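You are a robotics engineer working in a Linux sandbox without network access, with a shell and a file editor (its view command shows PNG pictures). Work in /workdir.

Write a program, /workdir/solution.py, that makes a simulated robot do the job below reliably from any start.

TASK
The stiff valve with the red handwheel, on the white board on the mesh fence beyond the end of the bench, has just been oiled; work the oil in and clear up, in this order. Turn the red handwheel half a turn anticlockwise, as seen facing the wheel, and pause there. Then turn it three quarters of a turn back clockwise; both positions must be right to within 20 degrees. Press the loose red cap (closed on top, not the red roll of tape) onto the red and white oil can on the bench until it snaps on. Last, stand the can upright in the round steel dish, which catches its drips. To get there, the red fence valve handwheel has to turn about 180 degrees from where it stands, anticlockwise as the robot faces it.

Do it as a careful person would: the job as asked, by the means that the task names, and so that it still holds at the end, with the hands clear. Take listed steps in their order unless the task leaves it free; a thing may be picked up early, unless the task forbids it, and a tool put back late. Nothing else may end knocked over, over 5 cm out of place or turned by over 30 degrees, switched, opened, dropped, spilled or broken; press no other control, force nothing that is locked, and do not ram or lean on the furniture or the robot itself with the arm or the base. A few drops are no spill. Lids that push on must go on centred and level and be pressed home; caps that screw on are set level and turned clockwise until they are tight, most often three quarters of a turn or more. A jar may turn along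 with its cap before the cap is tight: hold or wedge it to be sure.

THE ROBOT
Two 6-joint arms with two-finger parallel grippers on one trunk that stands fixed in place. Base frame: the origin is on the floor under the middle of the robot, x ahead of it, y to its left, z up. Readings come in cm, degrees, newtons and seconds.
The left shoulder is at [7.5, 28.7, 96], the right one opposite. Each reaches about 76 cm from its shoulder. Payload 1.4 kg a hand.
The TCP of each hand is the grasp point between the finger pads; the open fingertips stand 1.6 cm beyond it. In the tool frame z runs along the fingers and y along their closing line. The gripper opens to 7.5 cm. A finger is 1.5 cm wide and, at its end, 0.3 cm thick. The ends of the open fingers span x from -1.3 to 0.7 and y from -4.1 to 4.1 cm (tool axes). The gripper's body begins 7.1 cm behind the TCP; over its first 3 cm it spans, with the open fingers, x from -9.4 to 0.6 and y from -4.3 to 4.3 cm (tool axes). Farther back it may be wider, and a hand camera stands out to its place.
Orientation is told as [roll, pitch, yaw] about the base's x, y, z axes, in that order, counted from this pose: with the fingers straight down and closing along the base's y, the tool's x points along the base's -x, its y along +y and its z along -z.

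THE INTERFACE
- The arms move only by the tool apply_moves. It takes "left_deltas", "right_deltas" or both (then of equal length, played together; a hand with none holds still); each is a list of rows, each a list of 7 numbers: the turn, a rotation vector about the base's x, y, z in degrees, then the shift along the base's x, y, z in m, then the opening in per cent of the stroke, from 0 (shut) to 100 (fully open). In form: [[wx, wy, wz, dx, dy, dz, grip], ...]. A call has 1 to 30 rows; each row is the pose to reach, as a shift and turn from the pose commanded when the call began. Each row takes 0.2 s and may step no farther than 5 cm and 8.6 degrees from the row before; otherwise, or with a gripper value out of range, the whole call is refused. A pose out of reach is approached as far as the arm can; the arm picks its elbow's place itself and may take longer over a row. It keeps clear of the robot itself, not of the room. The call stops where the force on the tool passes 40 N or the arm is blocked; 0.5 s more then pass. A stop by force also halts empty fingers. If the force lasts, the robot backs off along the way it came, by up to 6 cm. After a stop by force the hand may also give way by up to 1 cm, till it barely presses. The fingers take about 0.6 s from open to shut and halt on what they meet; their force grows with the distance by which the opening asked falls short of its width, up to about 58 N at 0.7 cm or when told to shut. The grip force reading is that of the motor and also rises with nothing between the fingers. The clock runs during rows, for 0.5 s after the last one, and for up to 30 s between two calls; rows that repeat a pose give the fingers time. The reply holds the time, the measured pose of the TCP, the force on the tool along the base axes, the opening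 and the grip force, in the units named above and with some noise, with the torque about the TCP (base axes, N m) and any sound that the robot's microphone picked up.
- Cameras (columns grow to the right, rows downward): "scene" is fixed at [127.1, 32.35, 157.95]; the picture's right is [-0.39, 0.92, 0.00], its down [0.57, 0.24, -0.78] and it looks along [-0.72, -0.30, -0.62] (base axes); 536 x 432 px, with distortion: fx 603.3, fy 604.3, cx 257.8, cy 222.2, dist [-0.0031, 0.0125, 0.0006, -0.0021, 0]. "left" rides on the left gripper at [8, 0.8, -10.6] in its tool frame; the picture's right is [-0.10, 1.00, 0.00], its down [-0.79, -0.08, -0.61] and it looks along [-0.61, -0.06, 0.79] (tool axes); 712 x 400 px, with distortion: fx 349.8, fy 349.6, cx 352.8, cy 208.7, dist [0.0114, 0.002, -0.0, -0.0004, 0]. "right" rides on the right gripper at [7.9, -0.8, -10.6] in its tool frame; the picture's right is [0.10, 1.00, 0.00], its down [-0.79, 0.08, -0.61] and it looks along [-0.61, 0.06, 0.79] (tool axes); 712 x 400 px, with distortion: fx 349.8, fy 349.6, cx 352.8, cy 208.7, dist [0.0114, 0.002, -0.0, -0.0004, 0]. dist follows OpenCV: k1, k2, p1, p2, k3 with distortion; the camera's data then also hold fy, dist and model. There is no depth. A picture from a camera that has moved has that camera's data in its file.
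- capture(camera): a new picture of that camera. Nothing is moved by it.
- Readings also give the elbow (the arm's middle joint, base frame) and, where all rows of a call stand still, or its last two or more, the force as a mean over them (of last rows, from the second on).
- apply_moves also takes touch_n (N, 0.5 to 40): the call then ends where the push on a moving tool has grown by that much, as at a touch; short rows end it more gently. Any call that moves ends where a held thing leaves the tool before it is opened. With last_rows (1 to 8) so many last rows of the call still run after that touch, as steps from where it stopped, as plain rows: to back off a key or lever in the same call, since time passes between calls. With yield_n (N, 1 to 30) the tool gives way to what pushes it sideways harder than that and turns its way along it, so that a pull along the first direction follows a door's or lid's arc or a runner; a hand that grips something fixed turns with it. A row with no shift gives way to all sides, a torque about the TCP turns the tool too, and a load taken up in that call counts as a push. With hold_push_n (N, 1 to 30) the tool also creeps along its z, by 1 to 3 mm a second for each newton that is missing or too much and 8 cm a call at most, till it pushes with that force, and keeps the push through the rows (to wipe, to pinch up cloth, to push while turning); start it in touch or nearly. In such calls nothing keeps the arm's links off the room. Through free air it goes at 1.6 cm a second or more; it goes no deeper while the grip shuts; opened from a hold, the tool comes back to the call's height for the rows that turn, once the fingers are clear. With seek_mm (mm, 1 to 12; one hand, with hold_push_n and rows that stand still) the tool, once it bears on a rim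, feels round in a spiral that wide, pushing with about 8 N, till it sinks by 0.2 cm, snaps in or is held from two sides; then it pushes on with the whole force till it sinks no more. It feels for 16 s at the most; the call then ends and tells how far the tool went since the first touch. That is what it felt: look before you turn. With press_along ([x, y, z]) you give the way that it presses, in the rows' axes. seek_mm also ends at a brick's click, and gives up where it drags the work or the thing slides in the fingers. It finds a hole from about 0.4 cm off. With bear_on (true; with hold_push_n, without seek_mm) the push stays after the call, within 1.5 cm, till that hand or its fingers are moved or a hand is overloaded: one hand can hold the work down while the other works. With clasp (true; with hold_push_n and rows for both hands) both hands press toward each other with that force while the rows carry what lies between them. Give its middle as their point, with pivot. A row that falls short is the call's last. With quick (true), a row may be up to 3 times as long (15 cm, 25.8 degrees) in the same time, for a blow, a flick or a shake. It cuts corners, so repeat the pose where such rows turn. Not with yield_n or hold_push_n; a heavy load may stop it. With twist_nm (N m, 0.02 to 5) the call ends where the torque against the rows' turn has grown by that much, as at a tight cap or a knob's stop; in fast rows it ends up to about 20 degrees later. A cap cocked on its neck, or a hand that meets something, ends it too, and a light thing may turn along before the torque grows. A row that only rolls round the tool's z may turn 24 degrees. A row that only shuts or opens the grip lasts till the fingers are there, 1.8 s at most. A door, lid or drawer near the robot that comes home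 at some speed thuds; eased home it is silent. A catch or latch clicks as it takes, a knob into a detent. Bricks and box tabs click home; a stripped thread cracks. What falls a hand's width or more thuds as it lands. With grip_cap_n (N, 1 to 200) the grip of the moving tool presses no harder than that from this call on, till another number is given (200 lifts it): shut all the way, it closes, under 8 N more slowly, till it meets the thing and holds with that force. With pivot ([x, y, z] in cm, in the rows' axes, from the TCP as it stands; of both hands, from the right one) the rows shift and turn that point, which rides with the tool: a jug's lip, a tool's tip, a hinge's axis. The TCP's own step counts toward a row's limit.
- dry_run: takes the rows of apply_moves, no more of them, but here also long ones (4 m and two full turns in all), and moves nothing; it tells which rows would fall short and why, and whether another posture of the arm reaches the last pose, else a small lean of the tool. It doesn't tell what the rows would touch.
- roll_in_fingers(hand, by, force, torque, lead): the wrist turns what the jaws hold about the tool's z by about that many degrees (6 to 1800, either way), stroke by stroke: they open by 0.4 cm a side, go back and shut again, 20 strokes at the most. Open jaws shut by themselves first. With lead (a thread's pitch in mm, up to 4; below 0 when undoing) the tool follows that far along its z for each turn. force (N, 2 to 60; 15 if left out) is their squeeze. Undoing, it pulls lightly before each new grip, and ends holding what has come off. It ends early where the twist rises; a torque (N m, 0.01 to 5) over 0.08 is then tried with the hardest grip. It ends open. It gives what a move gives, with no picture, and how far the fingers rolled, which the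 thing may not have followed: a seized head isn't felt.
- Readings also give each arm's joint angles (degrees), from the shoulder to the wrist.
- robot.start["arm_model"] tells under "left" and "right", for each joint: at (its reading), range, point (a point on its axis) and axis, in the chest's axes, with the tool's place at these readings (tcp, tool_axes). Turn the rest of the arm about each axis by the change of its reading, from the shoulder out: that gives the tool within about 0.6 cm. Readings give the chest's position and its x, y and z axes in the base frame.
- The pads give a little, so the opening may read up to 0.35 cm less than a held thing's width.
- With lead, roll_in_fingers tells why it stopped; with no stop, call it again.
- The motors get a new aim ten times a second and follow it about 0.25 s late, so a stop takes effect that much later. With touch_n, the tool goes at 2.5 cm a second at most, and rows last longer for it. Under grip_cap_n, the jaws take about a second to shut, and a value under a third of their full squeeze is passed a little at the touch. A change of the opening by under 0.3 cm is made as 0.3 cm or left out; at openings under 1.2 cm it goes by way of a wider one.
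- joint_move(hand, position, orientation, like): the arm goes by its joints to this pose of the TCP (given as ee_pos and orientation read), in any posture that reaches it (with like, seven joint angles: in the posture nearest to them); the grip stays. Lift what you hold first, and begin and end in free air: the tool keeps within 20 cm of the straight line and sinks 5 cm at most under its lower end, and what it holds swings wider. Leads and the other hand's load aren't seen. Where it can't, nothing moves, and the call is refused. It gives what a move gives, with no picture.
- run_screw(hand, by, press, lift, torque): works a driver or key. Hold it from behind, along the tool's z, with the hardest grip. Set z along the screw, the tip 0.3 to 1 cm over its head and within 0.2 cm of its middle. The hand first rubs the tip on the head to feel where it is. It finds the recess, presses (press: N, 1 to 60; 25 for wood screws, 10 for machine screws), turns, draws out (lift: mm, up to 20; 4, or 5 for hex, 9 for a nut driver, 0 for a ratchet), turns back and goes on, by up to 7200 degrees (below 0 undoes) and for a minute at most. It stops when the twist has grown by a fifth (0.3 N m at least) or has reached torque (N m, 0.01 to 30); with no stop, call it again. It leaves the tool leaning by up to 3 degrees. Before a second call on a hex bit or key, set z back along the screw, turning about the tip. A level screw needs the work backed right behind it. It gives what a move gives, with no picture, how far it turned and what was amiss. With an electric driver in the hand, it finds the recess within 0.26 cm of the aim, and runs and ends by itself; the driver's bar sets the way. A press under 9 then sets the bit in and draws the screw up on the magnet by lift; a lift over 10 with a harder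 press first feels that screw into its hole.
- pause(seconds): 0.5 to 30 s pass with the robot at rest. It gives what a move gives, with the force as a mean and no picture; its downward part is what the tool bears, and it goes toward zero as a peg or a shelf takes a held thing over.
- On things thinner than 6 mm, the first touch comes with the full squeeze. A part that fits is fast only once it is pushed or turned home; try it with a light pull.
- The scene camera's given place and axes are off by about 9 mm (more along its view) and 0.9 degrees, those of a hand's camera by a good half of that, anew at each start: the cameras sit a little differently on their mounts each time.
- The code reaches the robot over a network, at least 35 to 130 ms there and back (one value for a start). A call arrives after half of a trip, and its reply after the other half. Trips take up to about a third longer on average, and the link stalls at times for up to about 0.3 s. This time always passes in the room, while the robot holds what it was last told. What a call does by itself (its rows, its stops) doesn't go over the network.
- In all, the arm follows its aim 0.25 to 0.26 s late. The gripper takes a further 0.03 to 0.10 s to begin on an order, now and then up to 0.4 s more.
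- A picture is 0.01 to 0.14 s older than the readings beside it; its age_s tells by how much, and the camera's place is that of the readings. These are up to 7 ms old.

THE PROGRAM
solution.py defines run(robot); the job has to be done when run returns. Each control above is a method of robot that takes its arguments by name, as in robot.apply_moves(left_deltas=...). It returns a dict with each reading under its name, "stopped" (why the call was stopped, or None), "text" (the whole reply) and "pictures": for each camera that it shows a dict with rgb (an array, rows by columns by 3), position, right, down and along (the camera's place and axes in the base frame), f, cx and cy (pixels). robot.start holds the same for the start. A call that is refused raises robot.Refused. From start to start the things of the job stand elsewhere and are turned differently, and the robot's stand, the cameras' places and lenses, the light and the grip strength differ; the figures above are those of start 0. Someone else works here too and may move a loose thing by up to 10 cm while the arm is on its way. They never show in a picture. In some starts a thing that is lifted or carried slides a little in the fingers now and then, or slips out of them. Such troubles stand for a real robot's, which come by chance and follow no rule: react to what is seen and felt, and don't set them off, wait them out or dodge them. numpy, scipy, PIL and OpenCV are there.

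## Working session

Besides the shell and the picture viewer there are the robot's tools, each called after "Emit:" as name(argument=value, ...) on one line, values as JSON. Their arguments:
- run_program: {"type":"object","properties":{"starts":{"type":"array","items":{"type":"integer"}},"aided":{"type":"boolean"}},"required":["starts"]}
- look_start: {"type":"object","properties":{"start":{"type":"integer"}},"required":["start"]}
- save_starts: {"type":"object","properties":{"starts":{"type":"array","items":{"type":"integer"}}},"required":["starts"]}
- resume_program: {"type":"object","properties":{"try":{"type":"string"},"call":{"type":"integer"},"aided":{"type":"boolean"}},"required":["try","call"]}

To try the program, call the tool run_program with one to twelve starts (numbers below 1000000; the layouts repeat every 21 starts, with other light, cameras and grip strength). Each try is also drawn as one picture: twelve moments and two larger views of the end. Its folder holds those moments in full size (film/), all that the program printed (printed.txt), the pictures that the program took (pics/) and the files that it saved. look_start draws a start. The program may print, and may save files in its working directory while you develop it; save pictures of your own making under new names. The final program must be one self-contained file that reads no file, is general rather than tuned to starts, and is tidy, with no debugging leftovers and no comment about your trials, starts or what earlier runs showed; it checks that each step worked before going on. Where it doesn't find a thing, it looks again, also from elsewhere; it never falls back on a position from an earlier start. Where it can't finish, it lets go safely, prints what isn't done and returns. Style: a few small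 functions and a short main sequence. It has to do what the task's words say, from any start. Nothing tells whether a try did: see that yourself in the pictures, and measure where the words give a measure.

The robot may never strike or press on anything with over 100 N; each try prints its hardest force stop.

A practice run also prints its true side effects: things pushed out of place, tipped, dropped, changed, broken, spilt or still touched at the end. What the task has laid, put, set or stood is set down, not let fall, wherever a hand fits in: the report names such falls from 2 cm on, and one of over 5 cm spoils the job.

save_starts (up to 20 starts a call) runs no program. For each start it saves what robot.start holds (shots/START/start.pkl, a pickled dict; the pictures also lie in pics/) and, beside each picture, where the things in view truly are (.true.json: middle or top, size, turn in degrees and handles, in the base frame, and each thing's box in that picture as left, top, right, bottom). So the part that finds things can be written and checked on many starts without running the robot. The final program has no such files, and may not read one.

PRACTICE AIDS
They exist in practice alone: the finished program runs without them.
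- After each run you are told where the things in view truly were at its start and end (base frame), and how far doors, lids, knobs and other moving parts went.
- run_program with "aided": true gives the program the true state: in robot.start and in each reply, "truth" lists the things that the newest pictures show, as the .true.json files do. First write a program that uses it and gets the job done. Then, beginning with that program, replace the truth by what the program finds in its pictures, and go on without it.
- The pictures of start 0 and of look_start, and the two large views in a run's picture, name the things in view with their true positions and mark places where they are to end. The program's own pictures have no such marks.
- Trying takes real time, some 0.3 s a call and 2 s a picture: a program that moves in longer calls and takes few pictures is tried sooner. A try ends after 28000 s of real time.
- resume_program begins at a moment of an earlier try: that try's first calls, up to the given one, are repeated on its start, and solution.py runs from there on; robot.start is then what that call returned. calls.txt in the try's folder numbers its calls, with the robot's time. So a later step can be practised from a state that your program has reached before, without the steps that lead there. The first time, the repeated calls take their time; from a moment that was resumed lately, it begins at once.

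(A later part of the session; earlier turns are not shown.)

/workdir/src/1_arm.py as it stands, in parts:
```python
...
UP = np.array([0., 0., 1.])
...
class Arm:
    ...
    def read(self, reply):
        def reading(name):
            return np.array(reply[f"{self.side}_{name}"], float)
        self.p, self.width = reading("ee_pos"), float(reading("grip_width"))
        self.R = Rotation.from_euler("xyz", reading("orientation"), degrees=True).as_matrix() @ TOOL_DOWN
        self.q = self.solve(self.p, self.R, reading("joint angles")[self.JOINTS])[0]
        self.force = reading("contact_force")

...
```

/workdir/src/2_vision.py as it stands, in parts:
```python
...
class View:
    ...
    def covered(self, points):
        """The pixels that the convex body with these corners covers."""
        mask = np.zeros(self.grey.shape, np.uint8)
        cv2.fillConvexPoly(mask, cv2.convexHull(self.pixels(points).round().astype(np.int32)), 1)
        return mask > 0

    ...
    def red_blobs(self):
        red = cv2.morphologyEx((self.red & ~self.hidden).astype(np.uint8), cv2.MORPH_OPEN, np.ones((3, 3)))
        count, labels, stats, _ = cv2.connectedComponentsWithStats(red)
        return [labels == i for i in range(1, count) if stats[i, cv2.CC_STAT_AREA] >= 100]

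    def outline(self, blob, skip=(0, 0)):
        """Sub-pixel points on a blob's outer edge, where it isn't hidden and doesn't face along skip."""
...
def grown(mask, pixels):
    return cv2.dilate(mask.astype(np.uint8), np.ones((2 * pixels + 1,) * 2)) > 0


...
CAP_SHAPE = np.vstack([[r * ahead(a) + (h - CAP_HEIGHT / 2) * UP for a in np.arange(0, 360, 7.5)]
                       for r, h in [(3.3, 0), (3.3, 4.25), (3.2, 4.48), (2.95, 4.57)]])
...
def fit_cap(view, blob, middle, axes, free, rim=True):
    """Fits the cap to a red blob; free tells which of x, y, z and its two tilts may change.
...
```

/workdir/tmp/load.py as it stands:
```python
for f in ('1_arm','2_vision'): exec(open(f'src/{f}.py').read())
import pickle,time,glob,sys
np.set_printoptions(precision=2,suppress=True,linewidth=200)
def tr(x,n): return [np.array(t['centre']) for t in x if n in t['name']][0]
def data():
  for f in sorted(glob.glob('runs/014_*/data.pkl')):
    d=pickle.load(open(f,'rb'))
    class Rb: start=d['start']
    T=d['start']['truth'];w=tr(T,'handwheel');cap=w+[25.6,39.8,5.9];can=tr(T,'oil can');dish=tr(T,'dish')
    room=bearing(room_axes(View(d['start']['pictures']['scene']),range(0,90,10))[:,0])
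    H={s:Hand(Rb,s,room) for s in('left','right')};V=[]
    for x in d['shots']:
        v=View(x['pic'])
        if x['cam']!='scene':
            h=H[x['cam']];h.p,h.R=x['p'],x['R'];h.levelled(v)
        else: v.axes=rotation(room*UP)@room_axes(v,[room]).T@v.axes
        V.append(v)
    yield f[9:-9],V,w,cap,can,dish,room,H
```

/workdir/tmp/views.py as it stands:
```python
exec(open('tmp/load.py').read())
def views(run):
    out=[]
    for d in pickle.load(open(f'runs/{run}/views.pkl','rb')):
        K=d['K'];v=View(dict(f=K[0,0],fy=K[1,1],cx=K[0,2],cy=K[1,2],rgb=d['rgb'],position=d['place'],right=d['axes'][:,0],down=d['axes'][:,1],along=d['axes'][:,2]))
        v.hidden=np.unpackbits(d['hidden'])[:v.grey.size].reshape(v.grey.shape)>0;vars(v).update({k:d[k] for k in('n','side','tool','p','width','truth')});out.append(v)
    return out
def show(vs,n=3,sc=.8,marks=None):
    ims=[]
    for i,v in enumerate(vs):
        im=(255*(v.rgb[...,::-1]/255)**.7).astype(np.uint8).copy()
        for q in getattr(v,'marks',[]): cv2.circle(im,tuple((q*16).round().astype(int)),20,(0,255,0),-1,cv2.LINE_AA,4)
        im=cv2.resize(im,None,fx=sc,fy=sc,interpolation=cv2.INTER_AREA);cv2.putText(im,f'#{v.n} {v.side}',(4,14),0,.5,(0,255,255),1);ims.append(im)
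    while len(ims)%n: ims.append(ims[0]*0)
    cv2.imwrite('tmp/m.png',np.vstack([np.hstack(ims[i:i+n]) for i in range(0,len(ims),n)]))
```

```bash
cd /workdir; grep "see_wheel\|turn_wheel\|grip.*| r p" runs/025_start38/log.txt | sed 's/  */ /g; s/-> None//; s/cap=.*//; s/ push0//; s/wheel=\[.*\]@/@/' | cut -c1-130 | head -48; grep "see_wheel" runs/025_start36/log.txt | sed 's/  */ /g; s/| r p.*@/@/' | cut -c1-100
```

```text
 6.2 #5 see_wheel -> Wheel([ 47.61 -37.37 69.33] 11.5 m0.96) | r p[ 43.82 -32.02 75.84] w7.49 F[0. 1. 3.] | @360.0
 7.6 #7 see_wheel -> Wheel([ 47.7 -37.98 69.28] 11.9 m0.97) | r p[ 46.07 -35.11 71.67] w7.49 F[-4. 0. 4.] | @360.0
 9.8 #10 see_wheel -> Wheel([ 47.57 -38.24 69.31] 12.0 m0.99) | r p[ 47.85 -38.31 68.61] w7.49 F[-3. 1. 2.] | @360.0
 14.6 #13 grip  | r p[ 47.79 -38.35 68.38] w4.83 F[0. 0. 0.] | can=[65.3, 12.0, 80.1]
 18.6 #15 grip  | r p[ 47.09 -38.86 67.91] w7.49 F[-2. 1. -0.] | can=[65.3, 12.0, 80.1]
 20.4 #17 see_wheel -> Wheel([ 47.64 -38.28 69.3 ] 59.4 m1.00) | r p[ 47.11 -38.71 67.73] w7.49 F[-1. 2. 0.] | @407.5
 26.0 #21 grip  | r p[ 47.93 -38.52 68.59] w5.08 F[-0. 1. -0.] | can=[65.3, 12.0, 80.1]
 30.1 #23 grip  | r p[ 47.61 -38.91 68.37] w7.46 F[-1. -1. -3.] | can=[65.3, 12.0, 80.1]
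 31.7 #25 see_wheel -> Wheel([ 47.66 -38.3 69.39] 42.2 m0.97) | r p[ 47.82 -38.76 68.47] w7.46 F[ 2. 2. -4.] | @450.0
 37.4 #29 grip  | r p[ 47.98 -38.65 68.76] w5.18 F[-1. 0. 1.] | can=[65.3, 12.0, 80.1]
 41.5 #31 grip  | r p[ 47.32 -38.99 68.31] w7.46 F[-2. 0. -0.] | can=[65.3, 12.0, 80.1]
 43.2 #33 see_wheel -> Wheel([ 47.6 -38.28 69.38] 23.9 m1.00) | r p[ 47.45 -38.69 68.22] w7.46 F[ 0. 1. -2.] | @492.0
 47.4 #35 grip  | r p[ 47.88 -38.51 68.65] w4.87 F[1. 1. 1.] | can=[65.3, 12.0, 80.1]
 51.7 #37 grip  | r p[ 47.27 -39.01 68.22] w7.49 F[-2. -0. -1.] | can=[65.3, 12.0, 80.1]
 53.3 #39 see_wheel -> Wheel([ 47.64 -38.27 69.37] 4.8 m0.99) | r p[ 47.42 -38.73 68.24] w7.49 F[ 3. 1. -3.] | @532.8
 58.1 #43 grip  | r p[ 47.82 -38.59 68.58] w5.21 F[-1. 0. 0.] | can=[65.3, 12.0, 80.1]
 60.7 #45 grip  | r p[ 47.9 -38.75 68.74] w7.49 F[-0. -1. -1.] | can=[65.3, 12.0, 80.1]
 61.5 #47 see_wheel -> Wheel([ 47.62 -38.26 69.4 ] 11.3 m1.00) | r p[ 47.8 -38.59 68.59] w7.49 F[ 1. 1. -3.] | @539.2
 61.5 #47 turn_wheel -> Wheel([ 47.62 -38.26 69.4 ] 11.3 m1.00) | @539.2
 65.3 #49 see_wheel -> Wheel([ 47.62 -38.25 69.38] 11.2 m1.00) | r p[ 47.8 -38.59 68.59] w7.49 F[ 1. 1. -3.] | @539.2
 70.1 #52 grip  | r p[ 48.04 -38.58 68.73] w4.58 F[-0. 0. 0.] | can=[65.3, 12.0, 80.1]
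 74.1 #54 grip  | r p[ 48.26 -38.4 69.17] w7.49 F[-1. 1. 4.] | can=[65.3, 12.0, 80.1]
 75.7 #56 see_wheel -> Wheel([ 47.61 -38.04 69.34] 22.1 m1.00) | r p[ 47.9 -38.76 69.03] w7.49 F[-2. 0. 2.] | @490.0
 79.7 #58 grip  | r p[ 47.95 -38.53 68.64] w5.11 F[ 1. -0. -0.] | can=[65.3, 12.0, 80.1]
 83.8 #60 grip  | r p[ 48.25 -38.17 69.1 ] w7.46 F[-2. 1. 3.] | can=[65.3, 12.0, 80.1]
 85.4 #62 see_wheel -> Wheel([ 47.67 -38.04 69.31] 37.2 m0.99) | r p[ 47.92 -38.45 68.98] w7.46 F[-3. -1. 4.] | @445.2
 90.4 #65 grip  | r p[ 47.9 -38.42 68.51] w5.21 F[1. 0. 2.] | can=[65.3, 12.0, 80.1]
 94.5 #67 grip  | r p[ 48.07 -38.26 68.53] w7.49 F[-1. 1. 1.] | can=[65.3, 12.0, 80.1]
 96.1 #69 see_wheel -> Wheel([ 47.62 -38.01 69.3 ] 54.4 m1.00) | r p[ 47.95 -38.53 68.67] w7.49 F[-3. -2. 3.] | @402.5
 100.1 #71 grip  | r p[ 47.85 -38.41 68.43] w4.97 F[-1. 0. 1.] | can=[65.3, 12.0, 80.1]
 104.6 #73 grip  | r p[ 48.1 -38.3 68.75] w7.49 F[-1. 1. 4.] | can=[65.3, 12.0, 80.1]
 106.2 #75 see_wheel -> Wheel([ 47.6 -37.98 69.29] 20.0 m0.99) | r p[ 47.84 -38.37 68.59] w7.49 F[-3. -1. 3.] | @368.2
 110.4 #77 grip  | r p[ 47.78 -38.35 68.5 ] w5.0 F[-2. -2. 2.] | can=[65.3, 12.0, 80.1]
 115.2 #79 grip  | r p[ 48.18 -38.25 68.98] w7.49 F[-2. 0. 5.] | can=[65.3, 12.0, 80.1]
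 116.8 #81 see_wheel -> Wheel([ 47.61 -37.98 69.32] 20.0 m1.00) | r p[ 47.85 -38.41 68.58] w7.49 F[-2. -2. 2.] | @308.1
 121.2 #83 grip  | r p[ 47.8 -38.32 68.52] w5.0 F[-0. -1. 1.] | can=[65.3, 12.0, 80.1]
 125.5 #85 grip  | r p[ 47.77 -38.1 68.39] w7.46 F[-2. 0. 3.] | can=[65.3, 12.0, 80.1]
 127.0 #87 see_wheel -> Wheel([ 47.6 -37.99 69.31] 29.7 m0.97) | r p[ 47.71 -38.4 68.45] w7.46 F[-0. -1. 0.] | @257.8
 131.1 #89 grip  | r p[ 47.97 -38.34 68.68] w5.21 F[-2. -2. 2.] | can=[65.3, 12.0, 80.1]
 135.5 #91 grip  | r p[ 48.08 -38.22 68.62] w7.49 F[-1. -0. 3.] | can=[65.3, 12.0, 80.1]
 137.2 #93 see_wheel -> Wheel([ 47.63 -38.05 69.3 ] 37.6 m0.97) | r p[ 47.95 -38.44 68.61] w7.49 F[-2. -0. 1.] | @205.5
 137.2 #93 turn_wheel -> Wheel([ 47.63 -38.05 69.3 ] 37.6 m0.97) | @205.5
 142.5 #95 grip  | r p[ 47.96 -38.41 68.59] w7.49 F[-2. -0. 2.] | can=[65.3, 12.0, 80.1]
 182.2 #118 grip  | r p[72.22 2.14 76.66] w6.51 F[-2. -0. -1.] | 
 218.4 #154 grip  | r p[63.41 12.83 90.09] w7.49 F[-3. -2. 0.] | 
 5.7 #5 see_wheel -> Wheel([ 44.22 -34.22 68.61] 11.8 m0.98) @360.0
 7.2 #7 see_wheel -> Wheel([ 44.19 -34.53 68.38] 11.9 m0.99) @360.0
 8.5 #9 see_wheel -> Wheel([ 44.21 -34.51 68.36] 12.1 m1.00) @360.0
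 17.9 #15 see_wheel -> Wheel([ 44.27 -34.57 68.4 ] 57.9 m1.00) @406.1
 27.9 #21 see_wheel -> Wheel([ 44.27 -34.55 68.4 ] 43.0 m1.00) @451.1
 37.4 #27 see_wheel -> Wheel([ 44.22 -34.53 68.43] 27.4 m0.99) @495.5
 47.0 #33 see_wheel -> Wheel([ 44.24 -34.52 68.42] 6.3 m1.00) @534.2
 54.1 #40 see_wheel -> Wheel([ 44.23 -34.52 68.4 ] 12.0 m1.00) @540.1
 57.9 #42 see_wheel -> Wheel([ 44.23 -34.5 68.39] 12.1 m1.00) @540.1
 68.0 #49 see_wheel -> Wheel([ 44.23 -34.33 68.36] 24.9 m0.98) @493.0
 77.4 #55 see_wheel -> Wheel([ 44.3 -34.36 68.35] 40.2 m0.99) @447.9
 87.0 #61 see_wheel -> Wheel([ 44.24 -34.31 68.37] 55.5 m0.99) @403.6
 96.4 #67 see_wheel -> Wheel([ 44.24 -34.3 68.36] 12.0 m0.99) @359.9
 105.8 #73 see_wheel -> Wheel([ 44.21 -34.27 68.37] 25.7 m0.98) @313.7
 115.2 #79 see_wheel -> Wheel([ 44.27 -34.35 68.32] 41.6 m0.98) @269.3
```

```bash
cd /workdir; grep -A40 "find cap" runs/025_start38/log.txt | grep "find \|RAISED\|plan_cap\|near\|heard" | sed 's/  */ /g; s/tilt\[0. 0.\] //' | cut -c1-130 | head -36; grep -B8 -A3 "held thing" runs/025_start36/moves.txt | cut -c1-160
```

```text
 152.4 #102 find cap -> [73.53 2.58 74.3 ] | can=[65.3, 12.0, 80.1] dish=[51.7, 26.8, 74.1]
 152.4 #102 find can -> [65.3 13.08 72. ] | can=[65.3, 12.0, 80.1] dish=[51.7, 26.8, 74.1]
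 152.4 #102 find dish -> [51.04 26.56 72. ] | can=[65.3, 12.0, 80.1] dish=[51.7, 26.8, 74.1]
 152.4 #102 plan_capping -> (right, Grasp(h26 dip14 z1.4), None) | 
 167.4 #106 find cap -> [73.58 1.42 74.3 ] | cap=[73.5, 1.4, 74.3] can=[65.3, 12.0, 80.1] dish=[51.7, 26.8, 74.1]
 167.4 #106 find can -> [65.52 11.72 72. ] | cap=[73.5, 1.4, 74.3] can=[65.3, 12.0, 80.1] dish=[51.7, 26.8, 74.1]
 172.7 #109 cap_near -> Cap([72.83 2.38 77.26] m0.70) | cap=[73.5, 1.4, 74.3]
 185.8 #121 cap_near -> Cap([70.08 1.07 97.51] tilt[-0.26 -0.02] m0.75) | cap=[70.9, 0.2, 94.2]
 188.2 #125 find can -> [65.68 12.12 72. ] | cap=[55.9, 4.4, 94.1] can=[65.3, 12.0, 80.1] dish=[51.7, 26.8, 74.1]
 191.3 #127 cap_near -> Cap([54.84 5.67 93.24] tilt[0.47 0.52] m0.57) | cap=[56.0, 4.4, 90.1]
 191.3 #127 can_near -> [63.9 13.13 75.07] | can=[65.3, 12.0, 80.1]
 197.3 #133 cap_near -> None | cap=[65.0, 11.9, 89.5]
 197.3 #133 can_near -> [64.19 13.45 75.41] | can=[65.3, 12.0, 80.1]
 216.8 #153 bear_down RAISED Failed('stopped in row 3 (right hand): the arm was blocked; the commanded pose is now the measured on
 225.4 #161 find cap -> [65.56 12.65 87.3 ] | cap=[65.4, 12.2, 87.4] can=[65.4, 12.2, 80.1] dish=[51.7, 26.8, 74.1]
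 225.4 #161 find can -> [65.57 12.91 72. ] | cap=[65.4, 12.2, 87.4] can=[65.4, 12.2, 80.1] dish=[51.7, 26.8, 74.1]
 225.4 #161 find dish -> [51.05 26.62 72. ] | cap=[65.4, 12.2, 87.4] can=[65.4, 12.2, 80.1] dish=[51.7, 26.8, 74.1]
 231.1 #165 find can -> [67.5 15.5 72. ] | cap=[65.4, 12.2, 87.4] can=[65.4, 12.2, 80.1] dish=[51.7, 26.8, 74.1]
 231.1 #165 take RAISED Failed('things have been moved')
 236.8 #170 find cap -> [65.47 12.69 87.3 ] | cap=[65.4, 12.2, 87.4] can=[65.4, 12.2, 80.1] dish=[51.7, 26.8, 74.1]
 236.8 #170 find can -> [65.63 12.95 72. ] | cap=[65.4, 12.2, 87.4] can=[65.4, 12.2, 80.1] dish=[51.7, 26.8, 74.1]
 236.8 #170 find dish -> [50.96 26.67 72. ] | cap=[65.4, 12.2, 87.4] can=[65.4, 12.2, 80.1] dish=[51.7, 26.8, 74.1]
 242.5 #174 find can -> [66.33 14.13 72. ] | cap=[65.4, 12.2, 87.4] can=[65.4, 12.2, 80.1] dish=[51.7, 26.8, 74.1]
 246.5 #177 cap_near -> Cap([65.97 11.74 88.04] m0.97) | cap=[65.4, 12.2, 87.4]
 272.5 !! heard: snap
 282.6 #213 find cap -> [65.36 12.85 87.3 ] | cap=[65.3, 12.3, 87.3] can=[65.3, 12.3, 80.1] dish=[51.7, 26.8, 74.1]
 282.6 #213 find dish -> [51.07 26.53 72. ] | cap=[65.3, 12.3, 87.3] can=[65.3, 12.3, 80.1] dish=[51.7, 26.8, 74.1]
 287.0 #217 find can -> [67. 15.5 72. ] | cap=[65.3, 12.3, 87.3] can=[65.3, 12.3, 80.1] dish=[51.7, 26.8, 74.1]
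 287.0 #217 take RAISED Failed('things have been moved')
 287.0 #217 take_can RAISED Failed('things have been moved')
 292.7 #222 find cap -> [65.48 12.69 87.3 ] | cap=[65.3, 12.3, 87.3] can=[65.3, 12.3, 80.1] dish=[51.7, 26.8, 74.1]
 292.7 #222 find dish -> [51.04 26.18 72. ] | cap=[65.3, 12.3, 87.3] can=[65.3, 12.3, 80.1] dish=[51.7, 26.8, 74.1]
 297.3 #226 find can -> [67. 15.5 72. ] | cap=[65.3, 12.3, 87.3] can=[65.3, 12.3, 80.1] dish=[51.7, 26.8, 74.1]
 301.4 #229 cap_near -> Cap([65.41 11.76 88.29] m0.87) | cap=[65.3, 12.3, 87.3]
 312.6 #241 find dish -> None | cap=[65.2, 12.1, 92.9] can=[65.1, 12.1, 85.7] dish=[51.7, 26.8, 74.1]
 315.2 #245 find dish -> [49.82 25.21 72. ] | cap=[59.3, 16.9, 93.3] can=[59.3, 17.0, 86.1] dish=[51.7, 26.8, 74.1]
139 188.7 r 1 [35.07, -10.08, 104.95] e90 w 7.45 g 0.1 F [-2. -2. -2.] push 0.0 cap=[57.6, 21.9, 87.3] can=[57.6, 21.9, 80.1]
143 192.6 l 10 [54.12, 22.36, 94.72] e120 w 7.49 g 0.2 F [0. 0. 2.] push 0.0 cap=[57.6, 21.9, 87.3] can=[57.6, 21.9, 80.1]
147 195.4 l 3 [53.38, 22.4, 90.0] e128 w 7.49 g 0.1 F [1. 2. 2.] push 0.0 cap=[57.6, 21.9, 87.3] can=[57.6, 21.9, 80.1]
148 196.2 l 1 [53.21, 22.37, 89.47] e128 w 7.49 g 0.1 F [-3.  1.  3.] push 0.0 cap=[57.6, 21.9, 87.3] can=[57.6, 21.9, 80.1]
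150 197.7 l 4 [54.14, 22.25, 82.67] e129 w 7.49 g 0.0 F [-3.  1.  4.] push 0.0 cap=[57.6, 21.9, 87.3] can=[57.6, 21.9, 80.1]
151 199.2 l 5 [57.96, 21.67, 82.04] e119 w 7.49 g 0.0 F [-7.  1.  4.] push 0.0 cap=[57.6, 21.9, 87.3] can=[57.6, 21.9, 80.1]
152 200.0 l 1 [58.19, 21.59, 82.11] e118 w 7.49 g 0.1 F [-4.  1.  2.] push 0.0 cap=[57.6, 21.9, 87.3] can=[57.6, 21.9, 80.1]
153 202.3 l 7 [58.2, 21.6, 82.11] e118 w 6.54 g 41.1 F [-3.  1.  2.] push 0.0 cap=[57.6, 21.8, 87.3] can=[57.6, 21.8, 80.1]
154 204.6 l 5 [59.43, 21.46, 89.8] e114 w 3.08 g 0.0 F [-0.  1. -0.] push -2.5 cap=[56.4, 22.1, 87.3] can=[56.4, 22.1, 80.1] stopped in row 5 (left hand): the h
155 206.2 l 4 [59.43, 21.47, 89.8] e114 w 7.45 g 0.0 F [-0.  1. -0.] push 0.0 cap=[56.4, 22.1, 87.3] can=[56.4, 22.1, 80.1]
156 207.8 l 5 [54.24, 22.29, 91.97] e127 w 7.45 g 0.1 F [ 4. -1. -2.] push 0.0 cap=[56.4, 22.1, 87.3] can=[56.4, 22.1, 80.1]
157 208.5 l 1 [53.66, 22.41, 93.08] e126 w 7.45 g 0.1 F [-5.  1. -2.] push 0.0 cap=[56.4, 22.1, 87.3] can=[56.4, 22.1, 80.1]
```

```bash
cd /workdir; cat > tmp/t41.py <<'E'
exec(open('tmp/views.py').read())
out=[]
for v in views('025_start38'):
    if v.n in (109,121,127,133) and v.side=='right':
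        guess=v.p-1.3*UP if v.n>110 else np.array([72.8,2.4,77.2])
        ex=v.covered(guess+CAP_SHAPE);blob=max(v.red_blobs(),key=lambda b:(b&ex).sum())
        for rim in (True,False):
            c=fit_cap(v,blob,guess,np.eye(3),[0,1,2,3,4] if rim else [0,1,2],rim);print(v.n,rim,c.middle-v.p,c.axes[:2,2]*57.3,c.match)
            if rim==(v.n in(121,127)):cc=c
        im=v.rgb.copy();dr=v.covered(cc.middle+CAP_SHAPE@cc.axes.T)
        im[grown(dr,1)&~dr]=[0,255,255];im[grown(v.hidden,1)&~v.hidden]=[0,0,255]
        v.marks=list((v.outline(blob)[::3]-[200,0])*2);v.rgb=cv2.resize(im[:,200:520],None,fx=2,fy=2);out.append(v)
show(out,4,.62)
E
python3 tmp/t41.py
```

```text
109 True [11.63  4.69  4.6 ] [-11.86 -12.38] 0.3289623784430025
109 False [4.67 2.27 0.09] [0. 0.] 0.698435728859669
121 True [0.9  0.5  0.71] [-0.26 -0.01] 0.7483861702344966
121 False [2.09 1.13 1.84] [0. 0.] 0.6468893609889179
127 True [0.78 0.62 0.7 ] [0.51 0.5 ] 0.5701789153748266
127 False [5.89 3.68 5.35] [0. 0.] 0.1269302074135825
133 True [1.01 0.7  0.88] [24.72 18.41] 0.3279271566858797
133 False [1.05 0.42 0.55] [0. 0.] 0.18831079383857452
```

View /workdir/tmp/m.png

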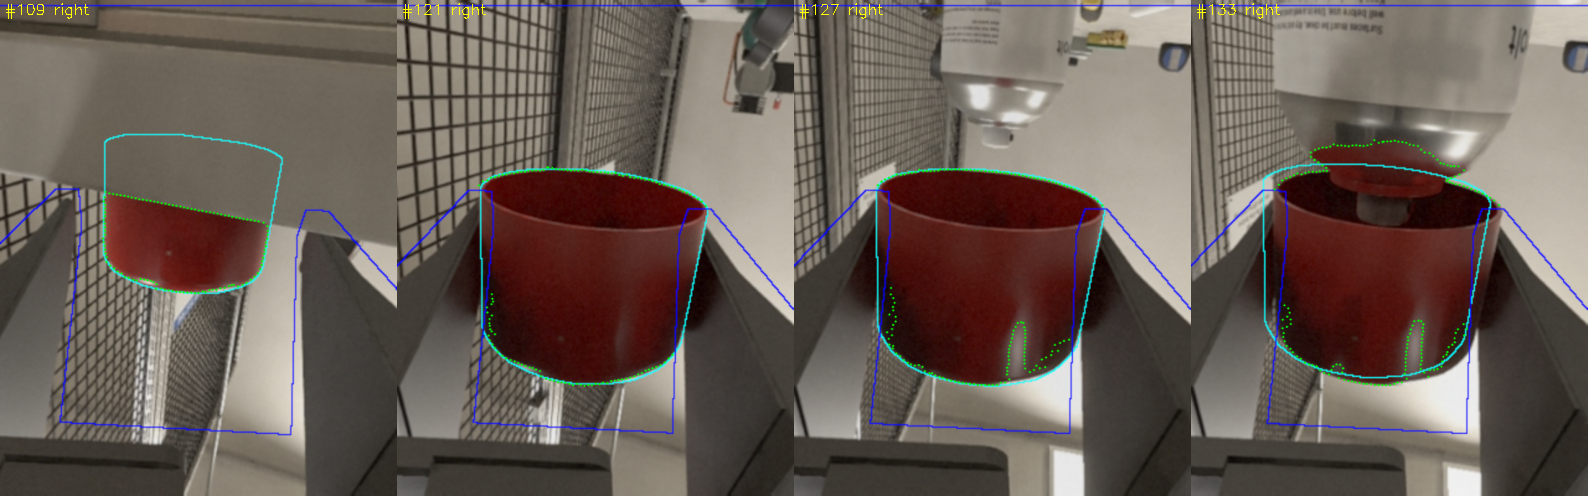

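```bash
cd /workdir; ls; cat build.sh; wc -l src/*.py; cat src/1_arm.py
```

```text
__pycache__
build.sh
dev
lg.sh
pics
runs
shots
solution.py
src
start0
tmp
#!/bin/sh
cd /workdir
cat src/1_arm.py src/2_vision.py src/3_job.py > solution.py
for f in "$@"; do cat src/$f.py >> solution.py; done
python -m py_compile solution.py && wc -l solution.py
  209 src/1_arm.py
  393 src/2_vision.py
  498 src/3_job.py
   61 src/hooks.py
    3 src/novalve.py
 1164 total
"""Works the oil into the fence valve, snaps the cap onto the oil can and stands the can in the dish.

Lengths are in cm, angles in degrees, forces in newtons, all in the robot's base frame.
"""
import re
from collections import namedtuple
from contextlib import suppress
from itertools import product

import cv2
import numpy as np
from scipy.optimize import least_squares
from scipy.spatial.transform import Rotation

UP = np.array([0., 0., 1.])
TOOL_DOWN = np.diag([-1., 1., -1.])


class Failed(Exception):
    """A step did not go as it should."""


# ---------------------------------------------------------------- geometry

def unit(v):
    return np.asarray(v, float) / np.linalg.norm(v)


def rotation(vector):
    return Rotation.from_rotvec(vector, degrees=True).as_matrix()


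def rotvec(R):
    return Rotation.from_matrix(R).as_rotvec(degrees=True)


def bearing(v):
    return np.degrees(np.arctan2(v[1], v[0]))


def ahead(heading):
    return rotation(heading * UP)[:, 0]


def apart(a, b):
    """Distance as seen from above."""
    return np.linalg.norm((a - b)[..., :2], axis=-1)


def leaning(heading, dip):
    """Tool axes with the fingers along heading and dip below the level, the camera underneath."""
    return rotation(heading * UP) @ rotation([0, dip - 90, 0]) @ TOOL_DOWN


# ---------------------------------------------------------------- the arms

class Link:
    """Passes calls on to the robot and listens for the cap, which snaps on and pops off."""

    def __init__(self, robot):
        self.robot, self.start, self.snapped = robot, robot.start, False

    def __call__(self, control, **arguments):
        try:
            reply = getattr(self.robot, control)(**arguments)
        except self.robot.Refused as why:
            raise Failed(why)
        for sound in re.findall("snap|pop", " ".join(re.findall("(?m)^heard.*", reply["text"]))):
            self.snapped = sound == "snap"
        return reply

    def view(self, camera):
        return View(self("capture", camera=camera)["pictures"][camera])


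class Arm:
    """One arm with soft joints: its aim is the goal plus what friction and the load take away."""
    JOINTS = [0, 1, 3, 4, 5, 6]
    STIFFNESS = np.array([80., 80., 80., 10., 10., 10.])  # N m / rad

    def __init__(self, link, side):
        self.link, self.side = link, side
        model = link.start["arm_model"][side]
        self.at, self.points, self.axes, limits = (
            np.array(model[key], float)[self.JOINTS] for key in ("at", "point", "axis", "range"))
        self.low, self.high = limits.T
        self.chest = np.array(link.start["chest position"], float)
        self.base = self.chest + self.points[0]
        self.tool = np.array(model["tcp"]), Rotation.from_matrix(np.transpose(model["tool_axes"])).as_matrix()
        self.slack = np.eye(3)  # true tool axes = read tool axes @ slack
        self.opening = 100.
        self.read(link.start)
        self.restart()

    def read(self, reply):
        def reading(name):
            return np.array(reply[f"{self.side}_{name}"], float)
        self.p, self.width = reading("ee_pos"), float(reading("grip_width"))
        self.R = Rotation.from_euler("xyz", reading("orientation"), degrees=True).as_matrix() @ TOOL_DOWN
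        self.q = self.solve(self.p, self.R, reading("joint angles")[self.JOINTS])[0]
        self.force = reading("contact_force")

    def restart(self):
        """Takes the measured pose as the commanded one."""
        self.told = self.p, self.R
        self.goal, self.aim, self.trim, self.push = self.q, self.q, np.zeros(6), 0.

    def forward(self, q):
        """TCP, tool axes and Jacobian (per radian) at the joint angles q."""
        R, t, axes, points = np.eye(3), self.chest, [], []
        for step, axis, point in zip(rotation(self.axes * (q - self.at)[:, None]), self.axes, self.points):
            axes.append(R @ axis)
            points.append(R @ point + t)
            R, t = R @ step, t + R @ (point - step @ point)
        p = R @ self.tool[0] + t
        return p, R @ self.tool[1], np.hstack([np.cross(axes, p - points), axes]).T

    def solve(self, p, R, q):
        """Joint angles nearest to a pose as read, and by how much they miss it."""
        weight = np.array([1, 1, 1, 20, 20, 20.])
        for _ in range(40):
            at, axes, jacobian = self.forward(q)
            miss, A = np.r_[p - at, np.radians(rotvec(R @ axes.T))] * weight, jacobian * weight[:, None]
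            step = np.degrees(np.linalg.solve(A.T @ A + (.01 + np.linalg.norm(miss)) * np.eye(6), A.T @ miss))
            q, before = np.clip(q + step / max(1, np.abs(step).max() / 25), self.low, self.high), q
            if np.abs(q - before).max() < .01:
                break
        return q, np.linalg.norm(miss)

    def joints(self, p, R, seed=None):
        """Joint angles that give the tool this true pose, or None."""
        if seed is None:
            seed = np.array([-bearing(p - self.base), 40, 100, 0, 90, 0])
        q, miss = self.solve(p, R @ self.slack.T, seed)
        return q if miss < .3 else None

    def pose(self):
        """The true pose that the arm is meant to have."""
        p, R, _ = self.forward(self.goal)
        return p, R @ self.slack

    def send(self, poses, **options):
        """Plays poses of the TCP as rows."""
        for first in range(0, len(poses), 30):
            part = poses[first:first + 30]
            rows = [[*rotvec(R @ self.told[1].T).tolist(), *((p - self.told[0]) / 100).tolist(), self.opening]
                    for p, R in part]
            reply = self.link("apply_moves", **{f"{self.side}_deltas": rows}, **options)
            self.read(reply)
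            self.told = part[-1]
            if reply["stopped"]:
                self.restart()
                raise Failed(reply["stopped"])

    def follow(self, goals, speed=3.):
        """Goes through joint goals, starting and ending gently, at about speed cm a row."""
        aims = [self.aim] + [np.clip(q + self.trim - np.degrees(self.forward(q)[2][2] / 100 * self.push / self.STIFFNESS),
                                     self.low, self.high) for q in goals]
        path = np.vstack([np.linspace(a, b, 2 + int(np.abs(b - a).max() / 3))[1:] for a, b in zip(aims, aims[1:])])
        path = np.vstack([aims[0], path])
        poses = [self.forward(q)[:2] for q in path]
        length = np.cumsum([0] + [max(np.linalg.norm(a[0] - b[0]), np.linalg.norm(rotvec(a[1] @ b[1].T)) / 1.8) + 1e-6
                                  for a, b in zip(poses, poses[1:])])
        t = np.linspace(0, 1, 2 + int(length[-1] / speed))[1:]
        stops = length[-1] * (t - np.sin(2 * np.pi * t) / (6 * np.pi))
        rows = np.transpose([np.interp(stops, length, column) for column in path.T])
        self.goal, self.aim = goals[-1], aims[-1]
        self.send([self.forward(q)[:2] for q in rows])

    def through(self, poses, speed=3.):
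        """Goes through true poses that lie close together."""
        goals = [self.goal]
        for p, R in poses:
            goals.append(self.joints(p, R, goals[-1]))
            if goals[-1] is None:
                raise Failed(f"the {self.side} arm can't reach {np.round(p)}")
        self.follow(goals[1:], speed)

    def swing(self, p, R):
        """Goes to a pose by the joints, through free air."""
        goal = self.joints(p, R)
        if goal is None:
            raise Failed(f"the {self.side} arm can't reach {np.round(p)}")
        self.trim = np.zeros(6)
        self.follow([goal])

    def slide(self, p, R=None, speed=2.):
        """Goes to a pose in a straight line."""
        p0, R0 = self.pose()
        turn = np.zeros(3) if R is None else rotvec(R @ R0.T)
        steps = np.linspace(0, 1, 2 + int(np.linalg.norm(p - p0) / 2 + np.linalg.norm(turn) / 6))[1:]
        self.through([(p0 + (p - p0) * t, rotation(turn * t) @ R0) for t in steps], speed)

    def settle(self, within=.15):
        """Trims the aim till the arm has really arrived."""
        p, R, _ = self.forward(self.goal)
        for _ in range(5):
            if np.linalg.norm(p - self.p) < within and np.linalg.norm(rotvec(R @ self.R.T)) < 7 * within:
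                break
            self.trim = self.trim + .75 * np.clip(self.goal - self.q, -4, 4)
            self.follow([self.goal])

    def place(self, p, R=None, within=.15, speed=2.):
        self.slide(p, R, speed)
        self.settle(within)

    def grip(self, opening, force=200):
        self.opening = float(opening)
        self.send([self.told] * (4 if opening else 7), grip_cap_n=force)
```

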